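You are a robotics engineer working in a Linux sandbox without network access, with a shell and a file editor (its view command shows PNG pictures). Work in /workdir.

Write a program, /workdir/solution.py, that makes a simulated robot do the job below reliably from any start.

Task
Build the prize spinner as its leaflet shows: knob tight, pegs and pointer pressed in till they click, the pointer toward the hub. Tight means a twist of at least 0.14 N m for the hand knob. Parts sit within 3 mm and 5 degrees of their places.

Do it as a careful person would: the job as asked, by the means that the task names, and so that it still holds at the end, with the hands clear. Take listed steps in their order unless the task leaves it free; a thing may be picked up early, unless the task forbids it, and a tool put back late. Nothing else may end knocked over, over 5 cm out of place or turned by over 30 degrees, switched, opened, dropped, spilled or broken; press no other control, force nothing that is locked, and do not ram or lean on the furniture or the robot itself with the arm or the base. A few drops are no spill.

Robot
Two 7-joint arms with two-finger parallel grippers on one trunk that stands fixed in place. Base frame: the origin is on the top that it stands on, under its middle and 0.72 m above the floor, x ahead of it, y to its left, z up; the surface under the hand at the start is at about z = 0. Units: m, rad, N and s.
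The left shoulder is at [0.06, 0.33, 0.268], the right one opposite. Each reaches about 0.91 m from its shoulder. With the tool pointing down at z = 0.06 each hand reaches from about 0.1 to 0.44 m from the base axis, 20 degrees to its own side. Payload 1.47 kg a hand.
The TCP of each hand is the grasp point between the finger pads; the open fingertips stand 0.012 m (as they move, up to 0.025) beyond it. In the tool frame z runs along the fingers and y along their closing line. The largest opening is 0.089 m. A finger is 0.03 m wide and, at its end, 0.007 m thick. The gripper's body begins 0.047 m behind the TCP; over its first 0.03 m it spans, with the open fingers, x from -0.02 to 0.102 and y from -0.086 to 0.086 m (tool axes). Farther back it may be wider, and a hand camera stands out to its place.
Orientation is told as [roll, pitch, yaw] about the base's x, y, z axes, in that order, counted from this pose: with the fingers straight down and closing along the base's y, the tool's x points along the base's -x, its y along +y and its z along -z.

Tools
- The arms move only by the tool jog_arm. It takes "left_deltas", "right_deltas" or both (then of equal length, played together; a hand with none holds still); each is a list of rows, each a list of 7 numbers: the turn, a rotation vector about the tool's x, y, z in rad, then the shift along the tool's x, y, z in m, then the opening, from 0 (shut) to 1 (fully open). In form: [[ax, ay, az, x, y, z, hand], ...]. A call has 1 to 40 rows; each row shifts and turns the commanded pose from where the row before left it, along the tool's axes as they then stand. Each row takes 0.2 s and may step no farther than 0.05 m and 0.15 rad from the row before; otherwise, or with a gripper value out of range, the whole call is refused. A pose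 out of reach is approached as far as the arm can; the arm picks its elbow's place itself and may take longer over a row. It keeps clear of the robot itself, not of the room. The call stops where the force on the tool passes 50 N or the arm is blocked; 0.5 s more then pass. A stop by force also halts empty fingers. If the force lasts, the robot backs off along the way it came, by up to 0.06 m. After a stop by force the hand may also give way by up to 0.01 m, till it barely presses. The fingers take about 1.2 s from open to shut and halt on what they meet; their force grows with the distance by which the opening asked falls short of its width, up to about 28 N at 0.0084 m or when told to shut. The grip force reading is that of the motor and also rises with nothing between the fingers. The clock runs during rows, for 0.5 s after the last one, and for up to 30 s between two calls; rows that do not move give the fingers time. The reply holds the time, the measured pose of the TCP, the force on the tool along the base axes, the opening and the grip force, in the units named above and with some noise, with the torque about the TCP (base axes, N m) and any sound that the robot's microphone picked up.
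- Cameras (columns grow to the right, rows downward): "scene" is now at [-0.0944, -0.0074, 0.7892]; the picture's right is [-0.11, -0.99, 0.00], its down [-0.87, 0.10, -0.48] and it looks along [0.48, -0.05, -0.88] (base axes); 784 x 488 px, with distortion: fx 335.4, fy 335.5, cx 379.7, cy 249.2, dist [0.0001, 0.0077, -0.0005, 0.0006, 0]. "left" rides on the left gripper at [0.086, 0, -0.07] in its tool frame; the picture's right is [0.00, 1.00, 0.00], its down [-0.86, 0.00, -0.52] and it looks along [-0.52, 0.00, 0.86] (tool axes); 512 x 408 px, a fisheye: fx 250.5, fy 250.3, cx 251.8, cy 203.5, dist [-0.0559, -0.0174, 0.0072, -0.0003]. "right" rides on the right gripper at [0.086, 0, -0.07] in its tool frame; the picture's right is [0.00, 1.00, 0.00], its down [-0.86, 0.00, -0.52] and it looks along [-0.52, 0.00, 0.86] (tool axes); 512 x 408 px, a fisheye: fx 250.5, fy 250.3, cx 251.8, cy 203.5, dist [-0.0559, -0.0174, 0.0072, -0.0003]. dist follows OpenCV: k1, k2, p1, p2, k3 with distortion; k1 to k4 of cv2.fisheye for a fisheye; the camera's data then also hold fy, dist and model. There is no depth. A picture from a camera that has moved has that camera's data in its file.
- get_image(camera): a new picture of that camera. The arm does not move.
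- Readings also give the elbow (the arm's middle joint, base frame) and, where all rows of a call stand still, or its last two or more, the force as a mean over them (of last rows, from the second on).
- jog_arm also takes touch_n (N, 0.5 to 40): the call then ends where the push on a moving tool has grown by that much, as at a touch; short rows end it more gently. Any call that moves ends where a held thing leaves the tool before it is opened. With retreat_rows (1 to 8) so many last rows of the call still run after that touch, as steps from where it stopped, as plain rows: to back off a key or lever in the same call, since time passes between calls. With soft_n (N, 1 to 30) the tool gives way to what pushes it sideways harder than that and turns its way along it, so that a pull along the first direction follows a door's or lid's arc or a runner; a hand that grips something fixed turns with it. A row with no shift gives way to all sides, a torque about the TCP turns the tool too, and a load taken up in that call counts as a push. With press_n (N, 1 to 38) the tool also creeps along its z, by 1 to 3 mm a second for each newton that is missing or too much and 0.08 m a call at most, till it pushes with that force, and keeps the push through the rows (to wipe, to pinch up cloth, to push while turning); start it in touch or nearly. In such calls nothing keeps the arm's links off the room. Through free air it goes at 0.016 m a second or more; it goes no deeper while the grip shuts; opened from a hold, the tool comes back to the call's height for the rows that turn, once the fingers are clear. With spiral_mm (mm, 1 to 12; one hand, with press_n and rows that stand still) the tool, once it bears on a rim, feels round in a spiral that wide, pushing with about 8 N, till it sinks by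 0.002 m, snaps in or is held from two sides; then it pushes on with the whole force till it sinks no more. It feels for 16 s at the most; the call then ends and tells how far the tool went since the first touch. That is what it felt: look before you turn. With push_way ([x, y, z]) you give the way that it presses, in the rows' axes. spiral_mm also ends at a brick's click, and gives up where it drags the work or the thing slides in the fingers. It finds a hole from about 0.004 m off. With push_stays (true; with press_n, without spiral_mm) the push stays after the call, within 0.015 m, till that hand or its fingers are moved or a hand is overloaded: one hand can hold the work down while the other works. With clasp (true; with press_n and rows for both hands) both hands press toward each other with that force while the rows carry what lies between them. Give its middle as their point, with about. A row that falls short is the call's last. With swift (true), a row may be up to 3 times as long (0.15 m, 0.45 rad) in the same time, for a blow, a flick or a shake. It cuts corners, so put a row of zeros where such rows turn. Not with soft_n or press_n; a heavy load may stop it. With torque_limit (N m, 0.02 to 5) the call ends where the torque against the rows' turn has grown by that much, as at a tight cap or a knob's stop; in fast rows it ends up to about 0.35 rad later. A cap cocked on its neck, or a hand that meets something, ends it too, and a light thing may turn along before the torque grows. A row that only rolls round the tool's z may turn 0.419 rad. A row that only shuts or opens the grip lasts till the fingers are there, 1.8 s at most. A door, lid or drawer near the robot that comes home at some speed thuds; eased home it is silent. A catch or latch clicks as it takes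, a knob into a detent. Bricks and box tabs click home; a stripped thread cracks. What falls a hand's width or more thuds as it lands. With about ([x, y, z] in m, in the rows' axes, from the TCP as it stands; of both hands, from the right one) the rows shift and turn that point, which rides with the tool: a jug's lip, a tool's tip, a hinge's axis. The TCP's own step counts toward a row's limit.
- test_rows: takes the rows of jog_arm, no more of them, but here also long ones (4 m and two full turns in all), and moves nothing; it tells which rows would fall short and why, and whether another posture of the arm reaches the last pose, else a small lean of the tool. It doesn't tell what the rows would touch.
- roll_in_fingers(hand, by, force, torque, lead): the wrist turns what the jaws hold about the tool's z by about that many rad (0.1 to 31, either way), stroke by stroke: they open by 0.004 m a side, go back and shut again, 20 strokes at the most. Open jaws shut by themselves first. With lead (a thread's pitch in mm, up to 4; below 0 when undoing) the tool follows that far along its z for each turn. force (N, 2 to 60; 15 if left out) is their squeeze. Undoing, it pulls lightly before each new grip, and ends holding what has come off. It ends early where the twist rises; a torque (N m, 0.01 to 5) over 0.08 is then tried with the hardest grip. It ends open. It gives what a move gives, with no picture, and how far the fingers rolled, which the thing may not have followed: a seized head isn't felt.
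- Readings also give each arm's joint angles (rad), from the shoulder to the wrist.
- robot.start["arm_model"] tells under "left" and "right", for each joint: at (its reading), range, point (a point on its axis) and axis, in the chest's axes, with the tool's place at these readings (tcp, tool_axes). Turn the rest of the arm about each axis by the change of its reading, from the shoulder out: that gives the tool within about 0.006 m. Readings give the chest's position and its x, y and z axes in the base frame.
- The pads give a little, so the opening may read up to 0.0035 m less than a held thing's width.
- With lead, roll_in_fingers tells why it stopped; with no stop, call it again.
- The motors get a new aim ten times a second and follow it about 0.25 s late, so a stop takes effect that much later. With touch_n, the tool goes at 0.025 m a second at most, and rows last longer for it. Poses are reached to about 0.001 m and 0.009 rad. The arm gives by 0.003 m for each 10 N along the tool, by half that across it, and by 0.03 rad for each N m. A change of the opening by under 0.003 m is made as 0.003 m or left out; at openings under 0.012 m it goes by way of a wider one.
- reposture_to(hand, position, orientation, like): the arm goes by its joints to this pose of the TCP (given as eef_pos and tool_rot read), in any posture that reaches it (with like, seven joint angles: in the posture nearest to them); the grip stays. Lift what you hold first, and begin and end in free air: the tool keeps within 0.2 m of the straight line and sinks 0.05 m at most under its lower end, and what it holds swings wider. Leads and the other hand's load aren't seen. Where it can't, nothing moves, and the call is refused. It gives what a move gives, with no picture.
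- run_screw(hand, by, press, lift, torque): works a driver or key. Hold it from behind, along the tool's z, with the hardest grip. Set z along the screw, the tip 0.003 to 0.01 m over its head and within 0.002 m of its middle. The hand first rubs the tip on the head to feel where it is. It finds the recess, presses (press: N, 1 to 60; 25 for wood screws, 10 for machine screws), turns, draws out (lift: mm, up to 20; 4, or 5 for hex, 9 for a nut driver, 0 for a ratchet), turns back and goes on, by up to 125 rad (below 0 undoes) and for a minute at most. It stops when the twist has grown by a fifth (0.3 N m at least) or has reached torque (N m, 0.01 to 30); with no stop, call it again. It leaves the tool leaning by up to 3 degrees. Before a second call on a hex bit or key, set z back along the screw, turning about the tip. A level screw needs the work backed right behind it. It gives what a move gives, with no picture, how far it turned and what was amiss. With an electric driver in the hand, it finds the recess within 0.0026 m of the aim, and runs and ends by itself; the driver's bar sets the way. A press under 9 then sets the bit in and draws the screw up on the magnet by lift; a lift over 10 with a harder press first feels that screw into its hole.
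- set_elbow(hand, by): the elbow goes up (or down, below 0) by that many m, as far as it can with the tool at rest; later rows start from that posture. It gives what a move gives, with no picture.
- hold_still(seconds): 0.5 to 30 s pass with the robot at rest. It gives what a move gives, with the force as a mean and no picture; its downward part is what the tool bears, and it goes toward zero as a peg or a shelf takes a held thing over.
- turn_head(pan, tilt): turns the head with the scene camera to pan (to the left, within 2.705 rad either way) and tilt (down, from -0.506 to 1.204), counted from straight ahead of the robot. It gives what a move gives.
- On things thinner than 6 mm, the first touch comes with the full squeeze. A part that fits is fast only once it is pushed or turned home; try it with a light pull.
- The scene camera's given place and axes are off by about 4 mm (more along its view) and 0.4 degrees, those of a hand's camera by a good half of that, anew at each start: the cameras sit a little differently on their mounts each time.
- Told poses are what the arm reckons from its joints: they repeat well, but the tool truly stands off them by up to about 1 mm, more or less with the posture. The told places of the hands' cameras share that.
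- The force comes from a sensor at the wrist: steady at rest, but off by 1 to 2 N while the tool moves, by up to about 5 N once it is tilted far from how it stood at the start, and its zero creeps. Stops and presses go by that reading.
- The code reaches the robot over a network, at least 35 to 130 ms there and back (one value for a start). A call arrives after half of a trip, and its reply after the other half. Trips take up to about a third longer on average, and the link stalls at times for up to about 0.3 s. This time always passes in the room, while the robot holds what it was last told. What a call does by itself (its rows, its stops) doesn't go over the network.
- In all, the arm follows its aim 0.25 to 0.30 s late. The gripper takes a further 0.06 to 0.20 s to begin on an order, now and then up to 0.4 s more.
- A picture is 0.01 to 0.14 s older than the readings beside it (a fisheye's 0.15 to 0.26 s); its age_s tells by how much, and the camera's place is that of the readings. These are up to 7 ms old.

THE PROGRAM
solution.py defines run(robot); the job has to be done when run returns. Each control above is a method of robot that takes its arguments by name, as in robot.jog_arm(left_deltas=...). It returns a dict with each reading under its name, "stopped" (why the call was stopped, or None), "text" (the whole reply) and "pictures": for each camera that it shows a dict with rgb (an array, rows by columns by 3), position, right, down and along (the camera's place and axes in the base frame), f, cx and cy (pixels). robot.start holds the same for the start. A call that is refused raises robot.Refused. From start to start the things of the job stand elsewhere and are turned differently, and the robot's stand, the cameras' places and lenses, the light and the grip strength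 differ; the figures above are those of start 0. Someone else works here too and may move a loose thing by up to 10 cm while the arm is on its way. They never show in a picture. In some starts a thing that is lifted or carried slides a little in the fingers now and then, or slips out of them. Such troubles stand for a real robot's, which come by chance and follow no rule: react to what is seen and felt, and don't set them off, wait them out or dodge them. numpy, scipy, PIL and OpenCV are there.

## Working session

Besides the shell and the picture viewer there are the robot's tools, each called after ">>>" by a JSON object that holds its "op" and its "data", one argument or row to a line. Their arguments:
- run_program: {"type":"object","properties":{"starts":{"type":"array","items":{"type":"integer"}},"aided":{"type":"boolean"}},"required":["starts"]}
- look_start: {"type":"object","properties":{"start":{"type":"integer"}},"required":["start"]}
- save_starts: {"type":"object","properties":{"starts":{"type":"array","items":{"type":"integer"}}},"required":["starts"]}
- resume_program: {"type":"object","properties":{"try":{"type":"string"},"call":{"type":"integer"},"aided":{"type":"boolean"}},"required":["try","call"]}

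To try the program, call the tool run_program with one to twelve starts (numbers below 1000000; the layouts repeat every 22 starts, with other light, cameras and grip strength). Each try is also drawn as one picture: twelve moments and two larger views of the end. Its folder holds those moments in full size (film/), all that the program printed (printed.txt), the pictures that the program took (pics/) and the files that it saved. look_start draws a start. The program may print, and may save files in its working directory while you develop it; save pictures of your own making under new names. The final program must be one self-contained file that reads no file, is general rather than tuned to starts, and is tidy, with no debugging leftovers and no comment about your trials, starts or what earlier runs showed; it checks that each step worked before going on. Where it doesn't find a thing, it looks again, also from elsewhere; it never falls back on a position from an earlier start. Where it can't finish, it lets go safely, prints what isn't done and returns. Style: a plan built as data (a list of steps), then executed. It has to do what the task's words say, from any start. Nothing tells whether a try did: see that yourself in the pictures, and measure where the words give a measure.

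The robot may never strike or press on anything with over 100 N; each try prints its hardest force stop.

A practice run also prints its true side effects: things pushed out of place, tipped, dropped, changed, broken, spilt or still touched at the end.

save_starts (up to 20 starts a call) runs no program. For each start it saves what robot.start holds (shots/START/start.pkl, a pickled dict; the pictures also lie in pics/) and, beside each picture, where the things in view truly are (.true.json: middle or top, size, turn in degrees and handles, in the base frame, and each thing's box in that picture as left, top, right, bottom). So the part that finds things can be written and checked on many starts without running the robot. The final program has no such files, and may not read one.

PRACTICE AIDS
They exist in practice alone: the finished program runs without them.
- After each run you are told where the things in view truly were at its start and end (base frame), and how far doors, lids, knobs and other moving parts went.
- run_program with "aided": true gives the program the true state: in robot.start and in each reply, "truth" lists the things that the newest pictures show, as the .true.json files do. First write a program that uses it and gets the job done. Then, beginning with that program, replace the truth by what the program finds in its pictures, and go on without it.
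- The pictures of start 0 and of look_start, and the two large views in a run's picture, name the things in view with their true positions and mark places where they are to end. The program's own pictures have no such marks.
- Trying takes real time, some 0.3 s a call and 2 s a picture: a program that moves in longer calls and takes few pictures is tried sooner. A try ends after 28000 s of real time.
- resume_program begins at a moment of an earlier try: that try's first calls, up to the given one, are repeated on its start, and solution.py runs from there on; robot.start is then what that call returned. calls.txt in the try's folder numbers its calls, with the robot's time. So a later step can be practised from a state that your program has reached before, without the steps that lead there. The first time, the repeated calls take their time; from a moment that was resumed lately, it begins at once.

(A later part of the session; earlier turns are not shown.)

```bash
cd /workdir; sed -n 1,380p src/e_work.py
```

```text
# ------------------------------------------------------------------ the work

SEATS = {"collar": 0.0, "bearing": 0.014, "wheel": 0.023, "washer": 0.050, "knob": 0.055}    # over the deck
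AXLE_SHOULDER, AXLE_TIP = 0.0548, 0.062
AXLE = Shape([Prism(circle(3.85, 16), 0, 54.8, 1.5)])
LEAN = 0.2              # lets a hand work close to its shoulder
STATION = -1.5 * SECTOR     # where on the wheel, seen from the axle, the pegs are pressed in
ROCKING = 0.04          # the wheel tips by this angle under a peg that is pressed in
NUDGE = [1 * MM, 1 * MM, 0, 0, 0, 0]
TURNING = [0, 0, 0, 0, 0, 0.05]
SPINNING = [3 * MM, 3 * MM, 0.1 * MM, 0.002, 0.002, 0.1]
PLAY = {WHEEL: [2 * MM, 2 * MM, 0, 0.01, 0.01, 0.03], POINTER: [2 * MM, 1 * MM, 0, 0, 0, 0.05]}    # in the fingers
FLANK = 0.2             # the turn that lays a flank of the pointer's head flat on a pad
HOLE = Shape([], [trace(circle(3.5, 24), 0)])
SOCKET_RIM = Shape([], [PLINTH.shape.marks])
TENON = Shape([Prism(rectangle(-5, 5, -5, 5), 0, 12.5, 1.5), Prism(rectangle(-7.8, 7.8, -7.8, 7.8), 12.5, 30, 2)],
              plain=POINTER.shape.solids[:2])
PEG_LENGTH, PEG_DEPTH, TENON_DEPTH = 0.030, 0.008, 0.012
FAR_LIMIT = 0.52        # the hands stay short of this, as the leaflets lean back from here
PEG_TILT = 0.26         # a tilted peg dips into its hole from farther off
RIM_DEPTH = 3.0 * MM    # how far the rocking wheel's rim sinks under a peg
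HOLDING = 0.36          # a peg stays put in the fingers up to this share of their squeeze
RECLINE = 1.05          # the lean at which a toppled peg is taken to be stood up
TIGHT = 0.18            # N m, with a margin over what is asked


class Workshop:
    """What is known about the kit, and the skills that build it."""

    def __init__(self, robot):
        self.hands = {side: Hand(robot, side) for side in ("left", "right")}
        self.plinth = None
        self.wheel = None           # its pose, once it is on the axle
        self.stack = []             # the parts on the axle
        self.pegged = set()         # the holes that hold a peg
        self.proud = None           # the hole whose peg has not clicked yet
        self.pointer = None         # its pose, once it is in the socket
        self.sighted = {}           # where loose parts were last seen
        self.height_error = 0.0     # by how much the wheel seems too high
        self.peg_offsets = []       # how far beside its hole's seen place each peg went in
        self.failed_grasps = 0
        self.bench = None           # a free place on the board
        self.slid = np.zeros(3)     # how far the spinner has been slid out of the way

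    # ---- looking

    def seat(self, part):
        return self.plinth.shifted(UP * SEATS[part.name])

    def peg_seat(self, hole):
        return self.wheel @ Pose(HOLES[hole] - UP * PEG_DEPTH)

    def built(self):
        """The shapes and poses of what has been fitted so far."""
        return ([(part.shape, self.wheel if part is WHEEL else self.seat(part)) for part in self.stack]
                + [(PEG.shape, self.peg_seat(hole)) for hole in self.pegged])

    def tops(self):
        """The heights of the spinner's faces that a loose part may have come to rest on."""
        return [self.plinth.at[2]] + ([self.wheel.place(WHEEL.eye)[2]] if self.wheel else [])

    def bears(self, pose):
        """Whether a part at pose would stand on what is below it."""
        x, y, _ = self.plinth.inverse().place(pose.at)
        if self.wheel and math.hypot(x, y) < 0.095:
            free = all(np.linalg.norm(level(pose.at - self.peg_seat(hole).at)) > PEG.width for hole in self.pegged)
            return free and abs(pose.at[2] - self.tops()[1]) < 3 * MM
        if -0.09 < x < 0.14 and abs(y) < 0.09:
            return abs(pose.at[2] - self.tops()[0]) < 3 * MM
        return pose.at[2] < RACK_TOP + 3 * MM and pose.at[0] < FAR_LIMIT

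    def rests(self, part):
        return [*part.rests, *self.tops()] if part.small else part.rests

    def loose(self, view, part, middle, reach, rests=None):
        """The poses of the loose parts of this kind within reach of middle."""
        return find(view, part, middle, reach, self.built(), rests or self.rests(part), self.bears if part.small else bool)

    def lookout(self, hand, target, twist, height=0.2, lean=None):
        """A pose from which the hand's camera looks down on target."""
        yaw = hand.outward(target) + twist
        at = level(target) + 0.03 * heading(yaw) + UP * height
        at[0] = np.clip(at[0], 0.27, FAR_LIMIT - 0.12)
        cramped = np.linalg.norm(level(at - hand.shoulder)) < 0.24
        return Pose(at, downward(yaw, LEAN * cramped * math.cos(twist) if lean is None else lean))

    def overlook(self, hand):
        """Goes to where the hand's camera sees the whole spinner."""
        hand.travel(self.lookout(hand, self.plinth.at, 0.7, 0.21), None if hand.load else FULL_WIDTH)

    def search(self, hand, part, around):
        """Looks for a loose part, first near around and then from other places."""
        for dx, dy, twist in ((0, 0, 0.6), (0, 0.1, 0.6), (0, -0.1, 0.6), (-0.05, 0, 1.5), (0.08, 0, 1.5),
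                              (0, -0.2 * hand.sign, 2.4)):
            hand.travel(self.lookout(hand, around + [dx, dy, 0], twist), FULL_WIDTH)
            view = hand.look()
            found = self.loose(view, part, view.camera.at, 0.22)
            if found:
                self.sighted[part.name] = sorted(found, key=lambda pose: abs(pose.at[2] - RACK) < MM)
                return
        raise Trouble(f"the {part.name} is nowhere to be seen")

    def calibrate(self, hand, wheel):
        """Learns how the hand's camera sits, from four views of the wheel."""
        views = []
        for twist, lean in ((0.7, 0.3), (0.7, -0.2), (2.0, 0.0), (1.35, 0.0)):
            hand.travel(self.lookout(hand, wheel.at, twist, max(0.165, wheel.at[2] + 0.12), lean), FULL_WIDTH)
            views.append(hand.look())
        mount, wheel, miss = calibrate(views, WHEEL.shape, wheel)
        print("  calibrate", hand.side, mount[:3] / MM, np.degrees(mount[3:]), wheel.at / MM, np.degrees(wheel.tilt), miss)  #dbg
        if miss > 0.6 or np.linalg.norm(mount[:3]) > 0.01:
            raise Trouble("the views of the wheel do not agree")
        hand.mount = mount
        return wheel

    def follow(self, hand, view):
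        """Updates where the spinner stands from a view; tells by how much it had moved."""
        before, held = self.plinth, hand.shown_load(view)
        if self.wheel:
            blinds = held + [item for item in self.built() if item[0] is not WHEEL.shape]
            sighting = clearest(fit([view], WHEEL.shape, self.wheel.spun(angle), SPINNING, 5, blinds)
                                for angle in (0, -0.04, 0.04))
            if sighting.support < 0.7:
                sighting = settle_wheel(view, self.wheel, SPINNING, blinds)
            found = [sighting.pose] if sighting.support > 0.6 else find(view, WHEEL, before.at, 0.13, held, [self.wheel.at[2]])
            if not found:
                raise Trouble("the wheel is not to be seen on the axle")
            self.wheel = Pose(level(found[0].at) + UP * self.wheel.at[2]).spun(found[0].yaw)
            self.plinth = Pose(level(self.wheel.at) + UP * before.at[2], before.axes)
        else:
            sighting = fit([view], PLINTH.shape, before, ON_BOARD, 5, held + self.built())
            found = [sighting.pose] if sighting.support > 0.55 else find(view, PLINTH, before.at, 0.13, held, [DECK])
            if not found:
                raise Trouble("the plinth is not to be seen")
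            self.plinth = Pose(found[0].at).spun(found[0].yaw)
            self.plinth = fit([view], AXLE, self.plinth, [0.5 * MM, 0.5 * MM, 0, 0, 0, 0], 2, held + self.built()).pose
        print("   follow", found[0].at / MM, "yaw %.2f tilt %.2f sup %.2f" % (np.degrees(found[0].yaw), np.degrees(found[0].tilt), sighting.support), sighting.count)  #dbg
        return np.linalg.norm(level(self.plinth.at - before.at))

    def survey(self, hand):
        """Sees afresh where the spinner stands and which holes hold a peg; gives the view."""
        self.overlook(hand)
        view = hand.look()
        self.follow(hand, view)
        if self.wheel:
            held = hand.shown_load(view)
            self.plinth = clearest(fit([view], PLINTH.shape, self.plinth.spun(angle), TURNING, 5, held + self.built())
                                   for angle in np.radians(np.arange(-45, 46, 3))).pose
            blinds = held + [(part.shape, self.seat(part)) for part in self.stack if part is not WHEEL]
            for hole in range(len(HOLES)):
                empty = fit([view], HOLE, Pose(self.wheel.place(HOLES[hole])), NUDGE, 2, blinds).support
                taken = fit([view], PEG.shape, self.peg_seat(hole), NUDGE, 2, blinds).support
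                print("   survey", hole, hole in self.pegged, "%.2f %.2f" % (empty, taken))  #dbg
                if empty > 0.8 and taken < 0.5:
                    self.pegged.discard(hole)
                elif taken > 0.8 and empty < 0.8:
                    self.pegged.add(hole)
            self.proud = self.proud if self.proud in self.pegged else None
            print("   plinth yaw %.2f" % np.degrees(self.plinth.yaw))  #dbg
        return view

    def check_hold(self, hand, view, lifted=True):
        """Updates how the held part sits in the fingers."""
        part, hold = hand.load.part, hand.load.hold
        before = view.tool @ hold.shifted(Y * (np.median(hand.middles or [0.0]) - hold.at[1]))
        spread = np.array(PLAY.get(part, [2 * MM, 0, 0, 0, 0.02, 0]))
        sighting = clearest(fit([view], part.shape, before.spun(angle), spread, reach)
                            for reach in (3, 8) for angle in ((0, -FLANK, FLANK) if part is POINTER else (0,)))
        # A part that has slid down in the fingers shows as if it had come toward the camera.
        toward_camera = (sighting.pose.place(part.eye) - before.place(part.eye)) @ view.tool.axes[:, 0]
        if lifted and (toward_camera > 1.3 * MM or sighting.support < 0.5):
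            print("   slid?", toward_camera / MM, sighting.support)  #dbg
            spread[[0, 2]] = 0.3 * MM, 5 * MM
            slid = clearest(fit([view], part.shape, before.shifted(UP * -drop * MM), spread, 5) for drop in (2, 5, 8))
            sighting = slid if slid.support > sighting.support - 0.1 else sighting
        change = before.inverse() @ sighting.pose  #dbg
        print("   hold", part.name, (sighting.pose.at - before.at) @ view.tool.axes / MM, np.degrees(turn_vector(change.axes)), "sup %.2f" % sighting.support, sighting.count, "tw %.2f" % (toward_camera / MM))  #dbg
        if sighting.support < 0.4:
            raise Trouble(f"the {part.name} does not sit right in the fingers")
        hand.load.hold = view.tool.inverse() @ sighting.pose

    # ---- picking up and putting back

    def grasps(self, hand, part, pose):
        """The tool's poses and openings for taking the part at pose, the handiest first."""
        yaws = hand.outward(pose.at) + np.arange(0.6, 3.7, 0.35).reshape(3, 3).T.ravel()
        lean = LEAN * (part is PEG or np.linalg.norm(level(pose.at - hand.shoulder)) < 0.23)
        if part is POINTER:
            yaws, lean = [pose.yaw + math.pi + FLANK, pose.yaw + math.pi - FLANK], 0.0
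        elif part is WASHER and abs(pose.at[2] - RAILS) < 3 * MM:
            yaws, lean = [self.plinth.yaw + math.pi, *yaws], 0.0
        height = max(part.grip_height, 1 * MM + FINGER_WIDTH / 2 * math.sin(lean)) + 5 * MM
        for aside, margin in ((0, 0.026), (0, 0.01), (0.007, 0.01), (-0.007, 0.01)):
            for yaw in yaws:
                axes = downward(yaw, lean)
                at = UP * height - axes[:, 2] * (FINGERTIP - 5 * MM) + aside * heading(yaw)
                yield Pose(pose.at + at, axes), part.width + margin

    def toppled_grasps(self, hand, pose):
        """A toppled peg is taken across its body or by its ends; on the bench, from behind its head."""
        if np.linalg.norm(pose.at - self.bench.at) < 0.025 and abs(wrap(pose.yaw - self.bench.yaw)) < 0.3:
            corner = Pose(pose.at + UP * MM, downward(pose.yaw, RECLINE))
            yield corner @ Pose(np.array([FINGER_WIDTH / 2, 0, -FINGERTIP])), 0.028
        for quarters, aside, opening in ((0, 0, 0.028), (0, 0.007, 0.022), (0, -0.007, 0.022), (1, 0.011, 0.05), (1, -0.011, 0.05)):
            for yaw in pose.yaw + np.array([quarters, quarters + 2]) * math.pi / 2:
                if abs(wrap(yaw - hand.outward(pose.at))) > 0.5:
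                    yield Pose(pose.at + UP * (FINGERTIP + MM) + aside * heading(yaw), downward(yaw)), opening

    def choose_grasp(self, hand, part, pose, obstacles):
        """The handiest grasp that the hand comes down to freely, if any; after a failed grasp, the next one."""
        def is_free(tool, opening):
            points = tool.place(hand_points(opening))
            return (points @ [1, 0, -0.25]).max() < FAR_LIMIT and not any(
                shape.hides(place.inverse().place(points), place.inverse().place(pose.at + UP * 10), 2 * MM).any()
                for shape, place in obstacles)

        grasps = self.toppled_grasps(hand, pose) if part is TOPPLED else self.grasps(hand, part, pose)
        free = [grasp for grasp in grasps if is_free(*grasp)]
        print("   grasp: %d free" % len(free), self.failed_grasps)  #dbg
        return free[self.failed_grasps % len(free)] if free else None

    def hover(self, hand, part, pose, neighbours):
        """Goes over the part with a grasp that is free, and gives that; else it tries to make room."""
        choice = self.choose_grasp(hand, part, pose, [(PLINTH.shape, self.plinth), *self.built(), *neighbours])
        if choice:
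            grasp, opening = choice
            hand.travel(grasp.shifted(UP * (part.height - part.grip_height + 0.02)), opening)
            return grasp
        beside = self.wheel and self.plinth.inverse().place(pose.at)[1] < -0.09
        if beside and not self.slid.any() and self.choose_grasp(hand, part, pose, neighbours):
            self.slide_spinner(hand, 0.06 * self.plinth.axes[:, 1])
        return None

    def approach(self, hand, part, pose):
        """Measures a sighted part from two sides, and stops over it; gives its pose and the grasp, if it is there."""
        hand.travel(self.lookout(hand, pose.at, 1.5, 0.18), part.width + 0.026)
        far = hand.look()
        first = self.loose(far, part, pose.at, 0.025)
        if not first:
            return None
        pose = first[0]
        neighbours = [(kind.shape, other) for kind in (PEG, POINTER, KNOB) for other in self.loose(far, kind, pose.at, 0.07)
                      if np.linalg.norm(level(other.at - pose.at)) > (0.02 if part is TOPPLED else 0.01)]
        if not self.hover(hand, part, pose, neighbours):
            return None
        near = hand.look()
        second = self.loose(near, part, pose.at, 0.02)
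        if second and part.small:
            foot = crossing([far, near], [pose.place(part.eye), second[0].place(part.eye)]) - part.eye
            print("   foot", foot / MM)  #dbg
            misses = abs(np.array(self.rests(part)) + self.height_error - foot[2])
            misses[0] -= 2 * MM
            second = self.loose(near, part, foot, 0.008, [self.rests(part)[misses.argmin()]])
        if not second:
            return None
        pose = Pose(second[0].at).spun(second[0].yaw)
        grasp = self.hover(hand, part, pose, neighbours)
        return grasp and (pose.shifted(UP * self.height_error * (pose.at[2] < self.tops()[0] - MM)), grasp)

    def take(self, hand, part, pose, grasp):
        """Goes down to the grasp and lifts the part; tells whether the hand has it."""
        opening = hand.opening
        if hand.feel_to(grasp, 6) or hand.tool.at[2] < grasp.at[2] + 1.5 * MM:
            hand.tare()
            hand.grip(0.0)
            print("  gripped", hand.width, (hand.tool.at - grasp.at) / MM)  #dbg
            widths = (part.width, PEG_LENGTH) if part is TOPPLED else (part.width,)
            if any(-0.004 < hand.width - width < 0.0025 for width in widths):
                view = hand.look()
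                pose = pose.spun(wrap(tool_yaw(view.tool) - pose.yaw) * part.round)
                hold = view.tool.inverse() @ pose
                hand.load, hand.lost_at = Load(part, hold.shifted(-Y * hold.at[1]), pose), None
                print("   centred by", hold.at[1] / MM)  #dbg
                if part not in (PEG, TOPPLED, POINTER):
                    self.check_hold(hand, view, lifted=False)
                # What seems to lie about, or to stand on the wheel, may be something fixed.
                if (part is TOPPLED or pose.at[2] > self.tops()[0] + 0.01) and hand.tug(5 * MM):
                    hand.release()
                    self.survey(hand)
        if not hand.load:
            hand.grip(opening)
        hand.rise()
        return bool(hand.load)

    def pick(self, hand, part):
        """Takes up a loose part, unless the hand holds it already."""
        if hand.load:
            return
        around = np.array([0.32, 0.28 * hand.sign, 0.0]) if hand.lost_at is None else hand.lost_at
        hand.lost_at = around
        for _ in range(6):
            if not self.sighted.get(part.name):
                self.search(hand, part, around)
            pose = self.sighted[part.name].pop(0)
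            found = self.approach(hand, part, pose)
            if found and self.take(hand, part, *found):
                self.failed_grasps = 0
                return
            self.failed_grasps += bool(found)
            around = pose.at
        raise Trouble(f"the {part.name} could not be picked up")

    def put_back(self, hand):
        """Sets down what the hand holds at its home, and clears the hand away."""
        if hand.load:
            home = hand.load.home
            hand.travel(hand.holding_at(home.shifted(UP * 0.02)))
            if hand.load.part.rests[0] == RACK and abs(home.at[2] - self.height_error - RACK) < MM:
                hand.tap_in(home.shifted(UP * (RACK_TOP - RACK)), 3 * MM)
            hand.feel_to(hand.aim.shifted(UP * (home.at[2] - hand.carried.at[2] - 2 * MM)), 2.5)
            print("   put back", (hand.carried.at - home.at) / MM, hand.stopped)  #dbg
            hand.release(0.006)
        hand.rise()

    def slide_spinner(self, hand, by):
        """Slides the whole spinner over the board, holding it by the wheel's hub."""
        self.survey(hand)
        hub = Pose(self.wheel.at + UP * (WHEEL.grip_height + 2 * MM + FINGERTIP), downward(self.plinth.yaw + 2.4))
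        hand.travel(hub.shifted(UP * 0.04), WHEEL.width + 0.02)
        if not hand.feel_to(hub, 5):
            raise Trouble("the fingers met the knob")
        hand.grip(0.0)
        free = hand.feel_to(hub.shifted(by), 25)
        print("  slide", free, (hand.tool.at - hub.at) / MM, hand.force, hand.width)  #dbg
        hand.ease()
        hand.grip(WHEEL.width + 0.02)
        moved = level(hand.tool.at - hub.at)
        self.wheel, self.plinth, self.slid = self.wheel.shifted(moved), self.plinth.shifted(moved), self.slid + moved
        self.survey(hand)

    def stand_up(self, hand):
        """Lays a toppled peg on the bench, takes it there from behind its head, and turns it upright."""
        for _ in range(4):
            self.pick(hand, TOPPLED)
            reclined = hand.load.hold.tilt < math.pi - RECLINE / 2
            turned = self.bench.spun(math.pi)
            home = self.bench if 0.6 < hand.twist(hand.holding_at(self.bench)) < 5.6 else turned
            hand.load.home = (turned @ LYING.inverse() if reclined else home).shifted(UP * self.height_error)
            self.put_back(hand)
            hand.lost_at = self.bench.at
            if reclined:
                self.sighted[PEG.name] = [self.bench]
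                return
            self.sighted[TOPPLED.name] = [self.bench]
        raise Trouble("the peg does not stay as it is laid")

    def pick_peg(self, hand):
        """Takes up a peg.  When one was lost it may have toppled, and is stood up first."""
        unsure = hand.load.part is TOPPLED if hand.load else hand.lost_at is not None
        if unsure and not attempt("look for a toppled peg", Workshop.stand_up, self, hand):
            self.put_back(hand)
            self.recover(hand)
        self.pick(hand, PEG)

    def park(self, hand):
        hand.travel(self.lookout(hand, np.array([0.3, 0.28 * hand.sign, 0.0]), 0.7, 0.22))

    # ---- the steps

    def prepare_left(self, hand):
        self.search(hand, WHEEL, np.array([0.35, 0.25, 0.0]))
        self.sighted["wheel"] = [Pose(level(self.calibrate(hand, self.sighted["wheel"][0]).at) + UP * BOARD)]

    def find_plinth(self, hand):
        self.plinth = None
        self.search(hand, PLINTH, np.array([0.31, -0.04, 0.0]))
        self.plinth = self.sighted["plinth"][0]

    def prepare_right(self, hand):
        self.park(self.hands["left"])
        wheel = self.calibrate(hand, self.wheel)
        self.wheel = Pose(wheel.at).spun(wheel.yaw)
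        self.plinth = Pose(wheel.at - UP * SEATS["wheel"], self.plinth.axes)
        self.height_error = self.plinth.at[2] - DECK

    def over_axle(self, hand, height):
        """The held part's pose on the axle's line, at that height over the deck."""
        upright = Pose(self.plinth.at + UP * height)
```

```bash
cd /workdir; sed -n 381,740p src/e_work.py; cat src/f_plan.py
```

```text
        if hand.load.part is WHEEL:
            pose = upright.spun(self.plinth.yaw)
            if 0.6 < hand.twist(hand.holding_at(pose)) < 3.5:
                return pose
        return upright.spun(hand.outward(upright.at) + 1.35 - tool_yaw(hand.holding_at(upright)))

    def line_up(self, hand):
        """Brings the held part just over the axle's tip."""
        for _ in range(3):
            tool = hand.holding_at(self.over_axle(hand, AXLE_TIP + 0.015))
            if hand.load.part is WHEEL:
                hand.travel(tool.shifted(Y * 0.13 + UP * 0.04))
                view, known = hand.look(), self.plinth
                if self.follow(hand, view) < 2.5 * MM:
                    self.plinth = known
                self.check_hold(hand, view)
                hand.travel(hand.holding_at(self.over_axle(hand, AXLE_TIP + 0.015)))
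                break
            hand.travel(tool)
            view = hand.look()
            self.check_hold(hand, view)
            if self.follow(hand, view) < 5 * MM:
                break
        hand.move(hand.holding_at(self.over_axle(hand, AXLE_TIP + 2 * MM)), 0.01)

    def thread(self, hand, part):
        """Slides a ring or the wheel down the axle."""
        if part not in self.stack:
            self.pick(hand, part)
            self.line_up(hand)
            if not (hand.feel_to(hand.holding_at(self.over_axle(hand, AXLE_SHOULDER + 2 * MM)), 4)
                    and hand.tap_in(self.over_axle(hand, AXLE_SHOULDER), 3 * MM)):
                hand.move(hand.tool.shifted(UP * 0.012))
                raise Trouble(f"the {part.name} did not slide onto the axle")
            seat = self.seat(part).at[2] + 1.5 * MM
            for _ in range(4):
                hand.feel_to(hand.aim.shifted(UP * (seat - hand.carried.at[2])), 4)
                print("  lowered to", (hand.carried.at - self.plinth.at) / MM, hand.force)  #dbg
                if hand.carried.at[2] < seat + 2.5 * MM:
                    break
            pose = hand.carried
            hand.ease()
            hand.release()
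            hand.rise()
            if part is WHEEL:
                self.wheel = self.seat(WHEEL).spun(pose.yaw - self.plinth.yaw)
            self.stack.append(part)
        self.check_seated(hand, part)

    def looks_seated(self, hand, part):
        view = hand.look()
        self.follow(hand, view)
        if part is WHEEL:
            sighting = fit([view], part.shape, self.wheel, FREE)
        else:
            blinds = [(PLINTH.shape, self.plinth)]
            sighting = fit([view], part.shape, self.seat(part), [0.2 * MM, 0.2 * MM, 3 * MM, 0, 0, 0], 3, blinds)
        print("  seated", part.name, (sighting.pose.at - self.seat(part).at) / MM, sighting.support)  #dbg
        return sighting.support > 0.35 and sighting.pose.at[2] < self.seat(part).at[2] + 3 * MM

    def check_seated(self, hand, part):
        if not self.looks_seated(hand, part):
            self.overlook(hand)
            if not self.looks_seated(hand, part):
                self.stack.remove(part)
                self.wheel, hand.lost_at = None if part is WHEEL else self.wheel, self.plinth.at
                raise Trouble(f"the {part.name} is not in its place")

    def start_thread(self, hand, part):
        """Turns the knob onto the thread until it holds against a light pull."""
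        self.pick(hand, part)
        self.bench = self.bench or Pose(level(hand.load.home.at) + 0.03 * X + UP * BOARD).spun(-math.pi / 2)
        self.line_up(hand)
        hand.tare()
        if hand.feel_to(hand.aim.shifted(UP * -0.008), 2.5):
            raise Trouble("the knob missed the axle")
        print("  knob touch", (hand.carried.at - self.plinth.at) / MM, hand.force)  #dbg
        hand.jog([hand.aim.spun(-0.1 * n) for n in range(1, 8)], press_n=4)
        print("  knob start", (hand.carried.at - self.plinth.at) / MM, hand.force, hand.torque)  #dbg
        if not hand.tug(4 * MM):
            raise Trouble("the knob has not caught the thread")
        hand.release(0.008)
        self.stack.append(part)

    def screw_on(self, hand, part):
        """Starts the knob on the thread and turns it tight."""
        if part not in self.stack:
            self.start_thread(hand, part)
        on_axle = level(self.plinth.at)
        for _ in range(6):
            height = min(hand.tool.at[2], self.seat(part).at[2] + 0.006 + part.grip_height + FINGERTIP)
            hand.travel(Pose(on_axle + UP * height, downward(hand.outward(on_axle) + 0.8)), part.width + 0.008)
            hand.roll(by=25, force=15, torque=0.2, lead=1.0)
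            print("  rolled", (hand.tool.at - self.plinth.at) / MM, hand.stopped, hand.force, hand.twist(hand.tool))  #dbg
            if hand.stopped:
                break
        hand.grip(0.0)
        idle = hand.torque[2]
        for _ in range(8):
            hand.jog([hand.aim.spun(-0.01)])
            twist = hand.torque[2] - idle
            print("  twist", twist, np.degrees(tool_yaw(hand.tool)), idle)  #dbg
            if twist > TIGHT:
                break
        hand.ease()
        hand.grip(part.width + 0.012)
        if twist <= TIGHT:
            raise Trouble("the knob is not tight yet")
        hand.rise()
        self.check_seated(hand, part)

    def hole_bearing(self, hole):
        """How far the hole lies anticlockwise from the station."""
        return wrap(self.wheel.yaw + bearing(HOLES[hole]) - self.plinth.yaw - STATION)

    def empty_holes(self):
        return [hole for hole in range(len(HOLES)) if hole not in self.pegged]

    def station_hole(self):
        return min(self.empty_holes(), key=lambda hole: abs(self.hole_bearing(hole)))

    def over_hole(self, hand, point, tilt=ROCKING):
        """The tool's pose that holds the peg's end at point, its top tilted outward, with the camera outside."""
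        outward = bearing(point - self.wheel.at)
        upright = Pose(point).spun(outward + math.pi - tool_yaw(hand.holding_at(Pose(point))))
        return hand.holding_at(Pose(point, turn(tilt * np.cross(UP, heading(outward))) @ upright.axes))

    def aim_peg(self, hand):
        """Holds the peg over the next hole and sees both in one picture; gives the hole and its mouth."""
        for _ in range(3):
            if abs(self.hole_bearing(self.station_hole())) > 0.6 * SECTOR:
                self.put_back(hand)
                raise Trouble("the wheel has spun on")
            mouth = self.wheel.place(HOLES[self.station_hole()])
            hand.travel(self.over_hole(hand, mouth + UP * 0.023))
            view = hand.look()
            self.check_hold(hand, view)
            self.follow(hand, view)
            hole = self.station_hole()
            rim = fit([view], HOLE, Pose(self.wheel.place(HOLES[hole])), NUDGE, 3, hand.shown_load(view))
            print("   rim", (rim.pose.at - self.wheel.place(HOLES[hole])) @ view.tool.axes / MM, "sup %.2f" % rim.support, rim.count)  #dbg
            if rim.support > 0.7 and rim.count >= 14 and np.linalg.norm(rim.pose.at - mouth) < 0.012:
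                return hole, rim.pose.at
        raise Trouble("the next hole is not to be seen")

    def enter_hole(self, hand, mouth, attempt):
        """Slides the tilted peg across the hole, rights it and pushes lightly; tells whether it sank in."""
        outward = unit(level(mouth - self.wheel.at))
        along = np.cross(UP, outward)
        side, radial, _ = sunflower(attempt)
        target = mouth + along * (side + sum(self.peg_offsets) / (len(self.peg_offsets) + 0.5)) + outward * radial / 2

        def pose(tilt, out, height):
            return self.over_hole(hand, target + (outward * out + UP * height) * MM, tilt)

        hand.move(pose(PEG_TILT, -1.5, 3), 0.01)
        hand.tare()
        hand.jog([pose(PEG_TILT, -1.5, height) for height in (1.5, 0, -1.2)])
        offset = (hand.carried.at - mouth) @ along
        hand.jog([pose(PEG_TILT, out, -2) for out in (-1.5, -0.9, -0.3, 0.3, 0.9, 0.9)]
                 + [pose(*row) for row in np.linspace([PEG_TILT, 0.9, -2], [ROCKING, 0.2, -3.6], 6)[1:]])
        print("  try %d aim %.2f at %.2f out %.2f F %.1f" % (attempt, (target - mouth) @ along / MM, offset / MM, (hand.carried.at - mouth) @ outward / MM, hand.pressure))  #dbg
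        depths, forces = [mouth[2] - hand.carried.at[2]], [hand.pressure]
        firm, softness = max(2.5, forces[0]), 0.0
        steps = hand.push(hand.load.hold.at, target + outward * 0.2 * MM, 1 * MM)
        while firm < 5 and forces[-1] < min(firm + 4.5, 8) and depths[-1] < RIM_DEPTH + PEG_DEPTH:
            depths.append(mouth[2] - next(steps))
            forces.append(max(hand.pressure, forces[-1]))
            if forces[-1] > firm + 2:
                softness = (depths[-1] - np.interp(firm, forces, depths)) / (forces[-1] - firm)
                if softness < 0.08 * MM:
                    break
        print("   slope %.2f" % (softness / MM))  #dbg
        if softness > 0.18 * MM or hand.clicked:
            self.peg_offsets.append(offset)
            return True
        slid = np.interp(firm, forces, depths) - RIM_DEPTH - 0.08 * MM * (firm - 2.5)
        if abs(slid) > 0.8 * MM:
            print("   slid", slid / MM)  #dbg
            hand.load.hold = hand.load.hold.nudged(np.r_[UP * 0.7 * slid, 0, 0, 0])
        return firm >= 5 and hand.tug(depths[-1] + 4 * MM)

    def wedge_peg(self, hand, mouth, wrings):
        """Pushes the peg on as hard as the fingers can hold it."""
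        line = mouth - 0.5 * MM * unit(level(mouth - self.wheel.at))
        for height in hand.push(hand.load.hold.at, line, 1.4 * MM):
            if hand.pressure > HOLDING * hand.squeeze and not hand.clicked:
                hand.wring()
                wrings -= 1
            if hand.clicked or not wrings or height < mouth[2] - RIM_DEPTH - PEG_DEPTH - MM:
                return

    def set_peg(self, hand):
        """Leaves the held peg standing fast in the next hole, between the loosened fingers."""
        for attempt in range(16):
            if hand.load.hold.at[2] < FINGERTIP + PEG.grip_height - 4 * MM:
                self.put_back(hand)
                self.pick(hand, PEG)
            hole, mouth = self.aim_peg(hand)
            if self.enter_hole(hand, mouth, attempt):
                self.wedge_peg(hand, mouth, 3)
                if hand.clicked:
                    break
                if hand.tug(0.011):
                    self.wedge_peg(hand, mouth, 1)
                    break
            else:
                hand.ease(0.01)
        else:
            raise Trouble("the peg does not find its hole")
        self.pegged.add(hole)
        self.proud = None if hand.clicked else hole
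        self.wheel = self.wheel.spun(wrap(bearing(hand.carried.at - self.wheel.at) - bearing(self.peg_seat(hole).at - self.wheel.at)))
        hand.ease(2.5 * MM)
        hand.release(1.5 * MM)

    def press_home(self, hand, part, seat, proud):
        """Presses with the shut fingers on the top of a part that stands proud of its seat, until it clicks."""
        top = seat.at + UP * (part.height + proud)
        over = Pose(top + UP * (FINGERTIP + 8 * MM), downward(tool_yaw(hand.tool)))
        hand.grip(hand.width + 0.01)
        hand.move(hand.aim.shifted(UP * max(0.0, over.at[2] + 4 * MM - hand.aim.at[2])), 0.01)
        hand.travel(over, 0.0)
        hand.grip(0.0)
        hand.move(over.shifted(UP * -7 * MM))
        hand.tare()
        for height in hand.push(UP * FINGERTIP, top, 1.6 * MM):
            if hand.clicked or hand.pressure > 28 or height < top[2] - 0.014:
                break
        home = hand.clicked or (hand.pressure > 28 and height < top[2] - proud + 1 * MM)
        hand.ease(0.012)
        if not home:
            raise Trouble(f"the {part.name} did not click")

    def fit_peg(self, hand, part, number):
        """Presses a peg into the next hole until it clicks."""
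        while len(self.pegged) < number or self.proud is not None:
            if self.proud is None:
                if not hand.load and hand.lost_at is None:
                    self.turn_wheel(hand)
                self.pick_peg(hand)
                self.set_peg(hand)
            else:
                self.press_home(hand, part, self.peg_seat(self.proud), 6 * MM)
                self.proud = None

    def check_pegs(self, hand):
        """Makes sure that every hole holds a peg."""
        self.survey(hand)
        self.fit_peg(hand, PEG, len(HOLES))
        if np.linalg.norm(self.slid) > 0.01:
            self.slide_spinner(hand, -self.slid)
        self.turn_wheel(hand)

    def turn_wheel(self, hand):
        """Turns the wheel by its pegs until an empty hole is at the station, or else until it stands as it was put on."""
        for _ in range(10):
            if self.empty_holes():
                angle = min((SECTOR / 2 - self.hole_bearing(hole)) % (2 * math.pi) for hole in self.empty_holes()) - SECTOR / 2
            else:
                angle = wrap(self.plinth.yaw - self.wheel.yaw)
            if abs(angle) < (SECTOR / 2 if self.empty_holes() else 0.05):
                return
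            angle = np.clip(angle, -SECTOR, 1.25 * SECTOR)
            hole = min(self.pegged, key=lambda hole: abs(self.hole_bearing(hole) + angle / 2 - SECTOR / 2))
            self.straddle(hand, hole)
            self.crank(hand, angle)
            self.follow(hand, hand.look())
        raise Trouble("the wheel does not stay where it is turned")

    def straddle(self, hand, hole):
        """Takes a seated peg loosely between the fingers."""
        def around_peg():
            seat = self.peg_seat(hole).at
            return Pose(seat + UP * (PEG.grip_height + 2 * MM + FINGERTIP), downward(bearing(seat - self.wheel.at) + math.pi))

        astray = hand.tool.place(UP * FINGERTIP) - around_peg().place(UP * FINGERTIP)
        if np.linalg.norm(level(astray)) > 6 * MM or astray[2] > 4 * MM:
            for _ in range(3):
                over = around_peg().shifted(UP * 0.024)
                hand.travel(over, PEG.width + 0.02)
                self.follow(hand, hand.look())
                if np.linalg.norm(level(around_peg().at - over.at)) < 3 * MM:
                    break
            if not hand.feel_to(around_peg(), 4):
                raise Trouble("the fingers met the peg")
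            hand.grip(PEG.width + 1.5 * MM)

    def crank(self, hand, angle):
        """Turns the wheel by the peg that stands loosely between the fingers."""
        axle = Pose(self.wheel.at)
        arm = axle.inverse() @ hand.aim
        count = max(1, math.ceil(abs(angle) / 0.07))
        shares = 0.5 - 0.5 * np.cos(np.linspace(0, math.pi, count + 1)[1:])
        hand.jog([axle.spun(angle * share) @ arm for share in shares])
        self.wheel = self.wheel.spun(angle)
        hand.grip(PEG.width + 0.014)
        hand.rise()

    def set_pointer(self, hand):
        """Leaves the held pointer standing in its socket."""
        hand.travel(hand.holding_at(self.plinth @ Pose(SOCKET + UP * 0.025)))
        view = hand.look()
        self.check_hold(hand, view)
        tenon = fit([view], TENON, view.tool @ hand.load.hold, NUDGE, 3)
        print("   tenon", (tenon.pose.at - (view.tool @ hand.load.hold).at) / MM, tenon.support)  #dbg
        if tenon.support > 0.5:
            hand.load.hold = view.tool.inverse() @ tenon.pose
        blinds = self.built() + hand.shown_load(view)
        plinth = fit([view], PLINTH.shape, self.plinth, np.add(NUDGE, TURNING), 8, blinds).pose
        socket = fit([view], SOCKET_RIM, plinth, NUDGE, 3, blinds)
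        print("  socket", socket.pose.at / MM, np.degrees(socket.pose.yaw), socket.support, socket.count)  #dbg
        if socket.support < 0.6:
            raise Trouble("the socket is not to be seen")
        mouth = socket.pose @ Pose(SOCKET)
        if not hand.feel_to(hand.holding_at(mouth.shifted(UP * 3 * MM)), 4) or not hand.tap_in(mouth, 3 * MM):
            raise Trouble("the pointer missed its socket")
        for height in hand.push(hand.load.hold.at, hand.carried.at, 1.6 * MM):
            if hand.pressure > 5 or height < mouth.at[2] - TENON_DEPTH - 5 * MM:
                break
        if height > mouth.at[2] - TENON_DEPTH / 2:
            hand.ease(0.012)
            raise Trouble("the pointer sticks in its socket")
        self.pointer = mouth.shifted(UP * -TENON_DEPTH)
        hand.ease()
        hand.release(2 * MM)

    def fit_pointer(self, hand, part):
        """Presses the pointer into its socket, its tip toward the hub."""
        if not self.pointer:
            self.pick(hand, part)
            self.set_pointer(hand)
        self.press_home(hand, part, self.pointer, 2 * MM)

    def inspect(self, hand):
        """Looks the finished spinner over."""
        view = self.survey(hand)
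        pointer = fit([view], POINTER.shape, self.plinth @ Pose(SOCKET - UP * TENON_DEPTH), np.add(NUDGE, TURNING), 3,
                      [(PLINTH.shape, self.plinth), *self.built()])
        print("  pointer", (pointer.pose.at - self.pointer.at) / MM, pointer.support, pointer.count)  #dbg
        if self.empty_holes() or pointer.support < 0.4:
            raise Trouble("a peg or the pointer is not to be seen in its place")

    def recover(self, hand):
        """Frees the hand after a trouble and looks at the spinner again."""
        if not hand.load and hand.opening < 0.06:
            hand.grip(hand.width + 0.008)
        self.sighted.clear()
        hand.rise()
        if self.plinth and hand.mount.any():
            self.survey(hand)


# ------------------------------------------------------------------ the plan

@dataclass
class Step:
    name: str
    side: str
    skill: object
    details: tuple = ()
    attempts: int = 8


PLAN = [
    Step("set up the left camera", "left", Workshop.prepare_left),
    Step("find the plinth", "left", Workshop.find_plinth),
    Step("put the collar on the axle", "left", Workshop.thread, (COLLAR,)),
    Step("put the bearing on the axle", "left", Workshop.thread, (BEARING,)),
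    Step("put the wheel on the axle", "left", Workshop.thread, (WHEEL,)),
    Step("set up the right camera", "right", Workshop.prepare_right),
    Step("put the washer on the axle", "right", Workshop.thread, (WASHER,)),
    Step("screw the knob tight", "right", Workshop.screw_on, (KNOB,)),
    *[step for number in range(1, len(HOLES) + 1) for step in (
        Step(f"press in peg {number}", "right", Workshop.fit_peg, (PEG, number)),
        Step(f"turn the wheel on after peg {number}", "right", Workshop.turn_wheel))],
    Step("check the pegs", "right", Workshop.check_pegs),
    Step("press in the pointer", "right", Workshop.fit_pointer, (POINTER,)),
    Step("look the spinner over", "right", Workshop.inspect),
    Step("clear the hand away", "right", Workshop.park),
]


def attempt(name, skill, shop, hand, *details):
    """Runs a skill; tells whether it worked."""
    try:
        skill(shop, hand, *details)
    except (Trouble, hand.robot.Refused) as trouble:
        print(f"{name}: {trouble}")
        return False
    return True


def carry_out(step, shop):
    hand = shop.hands[step.side]
    for number in range(step.attempts):
        if attempt(step.name, step.skill, shop, hand, *step.details):
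            return True
        if number % 3 == 2:
            attempt("put back for a new grip", Workshop.put_back, shop, hand)
        attempt("look again", Workshop.recover, shop, hand)
    attempt("let go", Workshop.put_back, shop, hand)
    return False


def run(robot):
    robot = Spy(robot)  #dbg
    shop = Workshop(robot)
    first = load_state(shop)  #dbg
    for number, step in enumerate(PLAN):
        if number < first: continue  #dbg
        dump_state(shop, number, robot)  #dbg
        if number >= STOP: return  #dbg
        print("== %s (call %d, look %d, t %.0f)" % (step.name, robot.calls, robot.n, robot.last["t"]))  #dbg
        if not carry_out(step, shop):
            print("Not done: " + "; ".join(left.name for left in PLAN[number:]))
            return
    print("The spinner is built.")
```

```bash
cd /workdir; cat dev/dbg.py; cat dev/tr.sh; cat dev/shop.py; cat dev/e_drop.py; cat dev/e_up.py; cat dev/e_mess.py
```

```text
# ---- development only
import pickle
np.set_printoptions(precision=4, suppress=True, linewidth=200)
class Spy:
    def __init__(s, robot):
        s.r = robot; s.start = robot.start; s.Refused = robot.Refused; s.last = robot.start; s.n = 0; s.calls = 0; s.truth = robot.start.get('truth', [])
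    def __getattr__(s, name):
        def call(**kw):
            rep = getattr(s.r, name)(**kw); s.calls += 1
            if 'truth' in rep: s.truth = rep['truth']
            if name == 'get_image':
                cam = kw['camera']; p = rep['pictures'][cam]
                pickle.dump((p, {k: v for k, v in s.last.items() if k not in ('pictures', 'truth', 'arm_model')}, rep.get('truth')), open(f'look{s.n:03d}_{cam}.pkl', 'wb'))
                s.n += 1
                if 'truth' in rep:
                    tcp = np.array(s.last[cam + '_eef_pos'])
                    print('   T look', s.n - 1, np.round(tcp * 1000).tolist(), [(t['name'].split()[-1], *np.round(np.array(t['centre']) * 1000).astype(int).tolist(), t['tilt']) for t in rep['truth'] if np.linalg.norm(np.array(t['centre']) - tcp + [0, 0, .025]) < .04])
                hs = [l for l in rep['text'].split('\n') if l.startswith('heard')]
                if hs: print('   ~ (image)', hs)
            elif name != 'test_rows':
                s.last = rep
                ex = [l for l in rep['text'].split('\n') if not l.startswith(('t:', 'left_', 'right_', 'chest', 'head pan', 'left joints', 'right joints'))]
                ex = [l for l in ex if 'changed by as much as was asked' not in l]
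                if ex: print('   ~', s.calls, name, [e[:260] for e in ex])
            return rep
        return call
def dump_state(shop, number, robot):
    P = lambda p: None if p is None else (p.at.tolist(), p.axes.tolist())
    st = dict(number=number, call=robot.calls + BASE_CALL, bench=P(shop.bench), plinth=P(shop.plinth), wheel=P(shop.wheel), stack=[p.name for p in shop.stack], pegged=[int(h) for h in shop.pegged], offsets=[float(a) for a in shop.peg_offsets],
              sighted={k: [P(p) for p in v] for k, v in shop.sighted.items()},
              other={k: (v.tolist() if isinstance(v, np.ndarray) else v) for k, v in shop.__dict__.items() if isinstance(v, (float, int, np.ndarray))},
              hands={s: dict(mount=P(h.mount) if isinstance(h.mount, Pose) else h.mount.tolist(), aim=P(h.aim), opening=float(h.opening), places=[P(q) for q in h.camera_places], middles=[float(m) for m in h.middles]) for s, h in shop.hands.items()})
    st['other'] = {k: float(v) if isinstance(v, np.floating) else v for k, v in st['other'].items()}
    open(f'state{number:02d}.txt', 'w').write(repr(st))
def load_state(shop):
    global BASE_CALL
    st = RESUME
    if not st: return 0
    BASE_CALL = st['call']
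    P = lambda p: None if p is None else Pose(np.array(p[0]), np.array(p[1]))
    parts = {p.name: p for p in (COLLAR, BEARING, WHEEL, WASHER, KNOB)}
    shop.plinth, shop.wheel, shop.stack, shop.pegged = P(st['plinth']), P(st['wheel']), [parts[n] for n in st['stack']], set(st['pegged'])
    shop.bench = P(st['bench']) if 'bench' in st else shop.plinth and Pose(level(shop.plinth.place(np.array([.122,-.2385,0])))+UP*BOARD).spun(-math.pi/2)
    shop.peg_offsets = st.get('offsets', [])
    shop.sighted = {k: [P(p) for p in v] for k, v in st['sighted'].items()}
    for k, v in st['other'].items(): setattr(shop, k, np.array(v) if isinstance(v, list) else v)
    for s, h in st['hands'].items():
        hand = shop.hands[s]; hand.mount = P(h['mount']) if len(h['mount']) == 2 else np.array(h['mount']); hand.opening = h['opening']
        hand.camera_places = [P(q) for q in h.get('places', [])]
        hand.middles = h.get('middles', [])
        if h['aim']: hand.aim = P(h['aim'])
    return st['number']
BASE_CALL = 0
RESUME = None
STOP = 99
_run = run
def run(robot):
    try: _run(robot)
    except Exception:
        import traceback; print(traceback.format_exc())
    print("\n" * 3000)
cd /workdir
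for d in runs/$1_start*; do echo "##### $d"; K='^[a-zA-Z]|^ ~.*(thud|pop|left the tool|force on the tool passed|blocked)|slid|^ pointer|hold pointer' D='^== |slope' python3 dev/sum.py $d | cut -c1-${2:-160} | uniq -c | sed 's/^ *1 //' | head -${3:-24}; done
# offline workshop from a state file
exec(open('/workdir/dev/off.py').read())
for f in ('d_hands','e_work'): exec(open(f'/workdir/src/{f}.py').read())
def mkshop(run,step):
    st=eval(open(f'/workdir/runs/{run}/state{step:02d}.txt').read())
    P=lambda p: None if p is None else Pose(np.array(p[0]),np.array(p[1]))
    shop=Workshop.__new__(Workshop); parts={p.name:p for p in (COLLAR,BEARING,WHEEL,WASHER,KNOB)}
    shop.plinth,shop.wheel,shop.stack,shop.pegged=P(st['plinth']),P(st['wheel']),[parts[n] for n in st['stack']],set(st['pegged'])
    shop.height_error=st['other']['height_error']; shop.failed_grasps=0; shop.sighted={}; shop.proud=None
    shop.hands={}
    for side,h in st['hands'].items():
        hand=Hand.__new__(Hand); hand.side=side; hand.sign=1 if side=='left' else -1; hand.shoulder=np.array([.06,.33*hand.sign,.268]); hand.mount=np.array(h['mount']); hand.load=None; hand.middles=h['middles']
        shop.hands[side]=hand
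    return shop
def slook(shop,run,n):
    f=glob.glob(f'/workdir/runs/{run}/look{n:03d}_*.pkl')[0]
    return loadview(f,shop.hands['left' if 'left' in f.split('/')[-1] else 'right'].mount)
def tr(v,name): return [(*np.round(np.array(t['centre'])*1000).astype(int).tolist(),t['tilt']) for t in v.truth if name in t['name']]
import random
def drop_on_the_way(hand, goal):
    poses = hand.path(goal, 0.04); k = random.randint(1, len(poses) - 1)
    rows, before = [], hand.aim
    for i, pose in enumerate(poses):
        step = before.inverse() @ pose; before = pose
        rows.append([*map(float, np.r_[turn_vector(step.axes), step.at]), 0.0 if i < k - 2 else (hand.load.part.width + 0.006) / FULL_WIDTH])
    hand.opening = hand.load.part.width + 0.006; name = hand.load.part.name; hand.load = None
    hand.read(hand.robot.jog_arm(**{hand.side + "_deltas": rows[:40]})); hand.aim = hand.tool
    print("DROP", name, k, len(poses))
def _run(robot):
    robot = Spy(robot); shop = Workshop(robot); L, R = shop.hands['left'], shop.hands['right']
    random.seed(int(robot.start['right_eef_pos'][0] * 1e4))
    shop.prepare_left(L); shop.find_plinth(L); dump_state(shop, 0, robot)
    for hand, part in ((L, COLLAR), (L, BEARING), (R, WASHER), (R, KNOB), (R, POINTER), (L, WHEEL)):
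        try:
            hand.lost_at = None; shop.pick(hand, part)
            goal = hand.holding_at(shop.plinth @ Pose(SOCKET)) if part is POINTER else hand.holding_at(shop.over_axle(hand, .077))
            goal = Pose(level(goal.at) + UP * hand.aim.at[2] + Y * 0.11 * (part is WHEEL), goal.axes)
            drop_on_the_way(hand, goal)
            at = hand.tool.at
            if part in (BEARING, POINTER, WHEEL):
                for dy, twist in ((0, 0.6), (0.1, 1.5), (0.2, 0.6)):
                    hand.travel(shop.lookout(hand, np.array([0.3, shop.plinth.at[1] + dy * hand.sign, 0]), twist), FULL_WIDTH); hand.look()
                shop.park(hand)
        except Trouble as t: print(part.name, t); hand.load = None
    for t in robot.get_image(camera='scene')['truth'] if 0 else robot.r.get_image(camera='scene')['truth']:
        if t['name'].split()[-1] in ('collar', 'bearing', 'washer', 'knob', 'pointer', 'wheel'): print('END', t['name'].split()[-1], t['centre'], t['tilt'])
def _run(robot):
    robot = Spy(robot); shop = Workshop(robot); load_state(shop); hand = shop.hands['right']
    for i in range(N):
        hand.lost_at = np.array(AT)
        print('== peg',i,robot.calls)
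        if not carry_out(Step('peg', 'right', Workshop.fit_peg, (PEG, len(shop.pegged)+1), 3), shop): break
        carry_out(Step('turn', 'right', Workshop.turn_wheel), shop)
        dump_state(shop, 41+i, robot)
def _run(robot):
    robot = Spy(robot); shop = Workshop(robot); load_state(shop); hand = shop.hands['right']
    P = shop.plinth
    rng = np.random.default_rng(SEED)
    spots = [(0.17,-0.12,.012),(0.125,-0.04,.036),(-0.03,-0.107,.03),(0.02,-0.055,.068),(0.165,-0.25,.012),(0.045,-0.28,.02),(-0.03,-0.235,.022),(0.02,-0.11,.03)]
    for x,y,z in spots[:COUNT]:
        shop.pick(hand, PEG)
        at = level(P.place(np.array([x,y,0.]))) + UP*(z+0.012)
        if -0.12<y<-0.1 and x<.1: at[2] = 0.075
        yaw = hand.outward(at)+rng.uniform(0.9,2.2)
        tool = Pose(at, downward(yaw, 0.65)); tool = tool.shifted(at - (tool@hand.load.hold).at)
        try:
            hand.travel(tool); hand.release(0.02); hand.rise()
        except Trouble as t:
            print(t); hand.load=None; hand.grip(.04); hand.rise()
        hand.lost_at=None
    for x,y in ((0.28,-0.2),(0.3,-0.3),(0.4,-0.22),(0.4,-0.33),(0.33,-0.12)):
        for tw,h in ((0.6,0.2),(1.5,0.18)):
            hand.travel(shop.lookout(hand,np.array([x,y,0.]),tw,h), FULL_WIDTH); hand.look()
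    print([(t['centre'],t['tilt'],t['yaw']) for t in robot.truth if 'peg' in t['name']])
    dump_state(shop, 40, robot)
```

```bash
cd /workdir; ls dev runs | head -150; grep -l test_rows dev/* | head; grep -rh "test_rows" runs/*/calls.txt | head -3
```

```text
dev:
build.sh
core0.py
core1.py
dbg.py
e_drag.py
e_drop.py
e_fric.py
e_mess.py
e_ptr.py
e_snap.py
e_top.py
e_up.py
exp_head.py
fit0.py
geo.py
kin.py
lib0.py
lib1.py
m1.py
m2.py
meas.py
mont.py
off.py
pr.sh
shop.py
shots.py
slide.py
st0_8.txt
sum.py
t1.py
t2.py
t3.py
t4.py
t5.py
tr.sh
up.py
x1.py
x10.py
x2.py
x3.py
x4.py
x5.py
x6.py
x7.py
x8.py
x9.py

runs:
002_start1
004_start0
005_start0
006_start0
007_start0
008_start0
009_start0
010_start0
011_start0
012_start0
013_start0
014_start0
015_start0
016_start0
017_start0
018_start0
019_start0
019_start1
019_start10
019_start11
019_start2
019_start3
019_start4
019_start5
019_start6
019_start7
019_start8
019_start9
020_start0
021_start0
022_start0
023_start0
024_start0
025_start0
026_start0
027_start0
028_start0
029_start0
030_start0
031_start0
032_start0
033_start0
034_start0
035_start0
036_start0
037_start0
038_start0
038_start1
038_start2
038_start3
039_start0
039_start2
039_start4
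039_start5
039_start6
039_start7
039_start8
039_start9
040_start0
041_start0
042_start0
043_start0
044_start0
045_start0
046_start12
046_start13
046_start14
046_start15
046_start16
046_start17
046_start18
046_start19
050_start101
050_start17
050_start20
050_start21
050_start22
050_start23
050_start24
050_start25
051_start0
051_start1
051_start2
051_start3
051_start4
051_start5
051_start6
051_start7
dev/dbg.py
```

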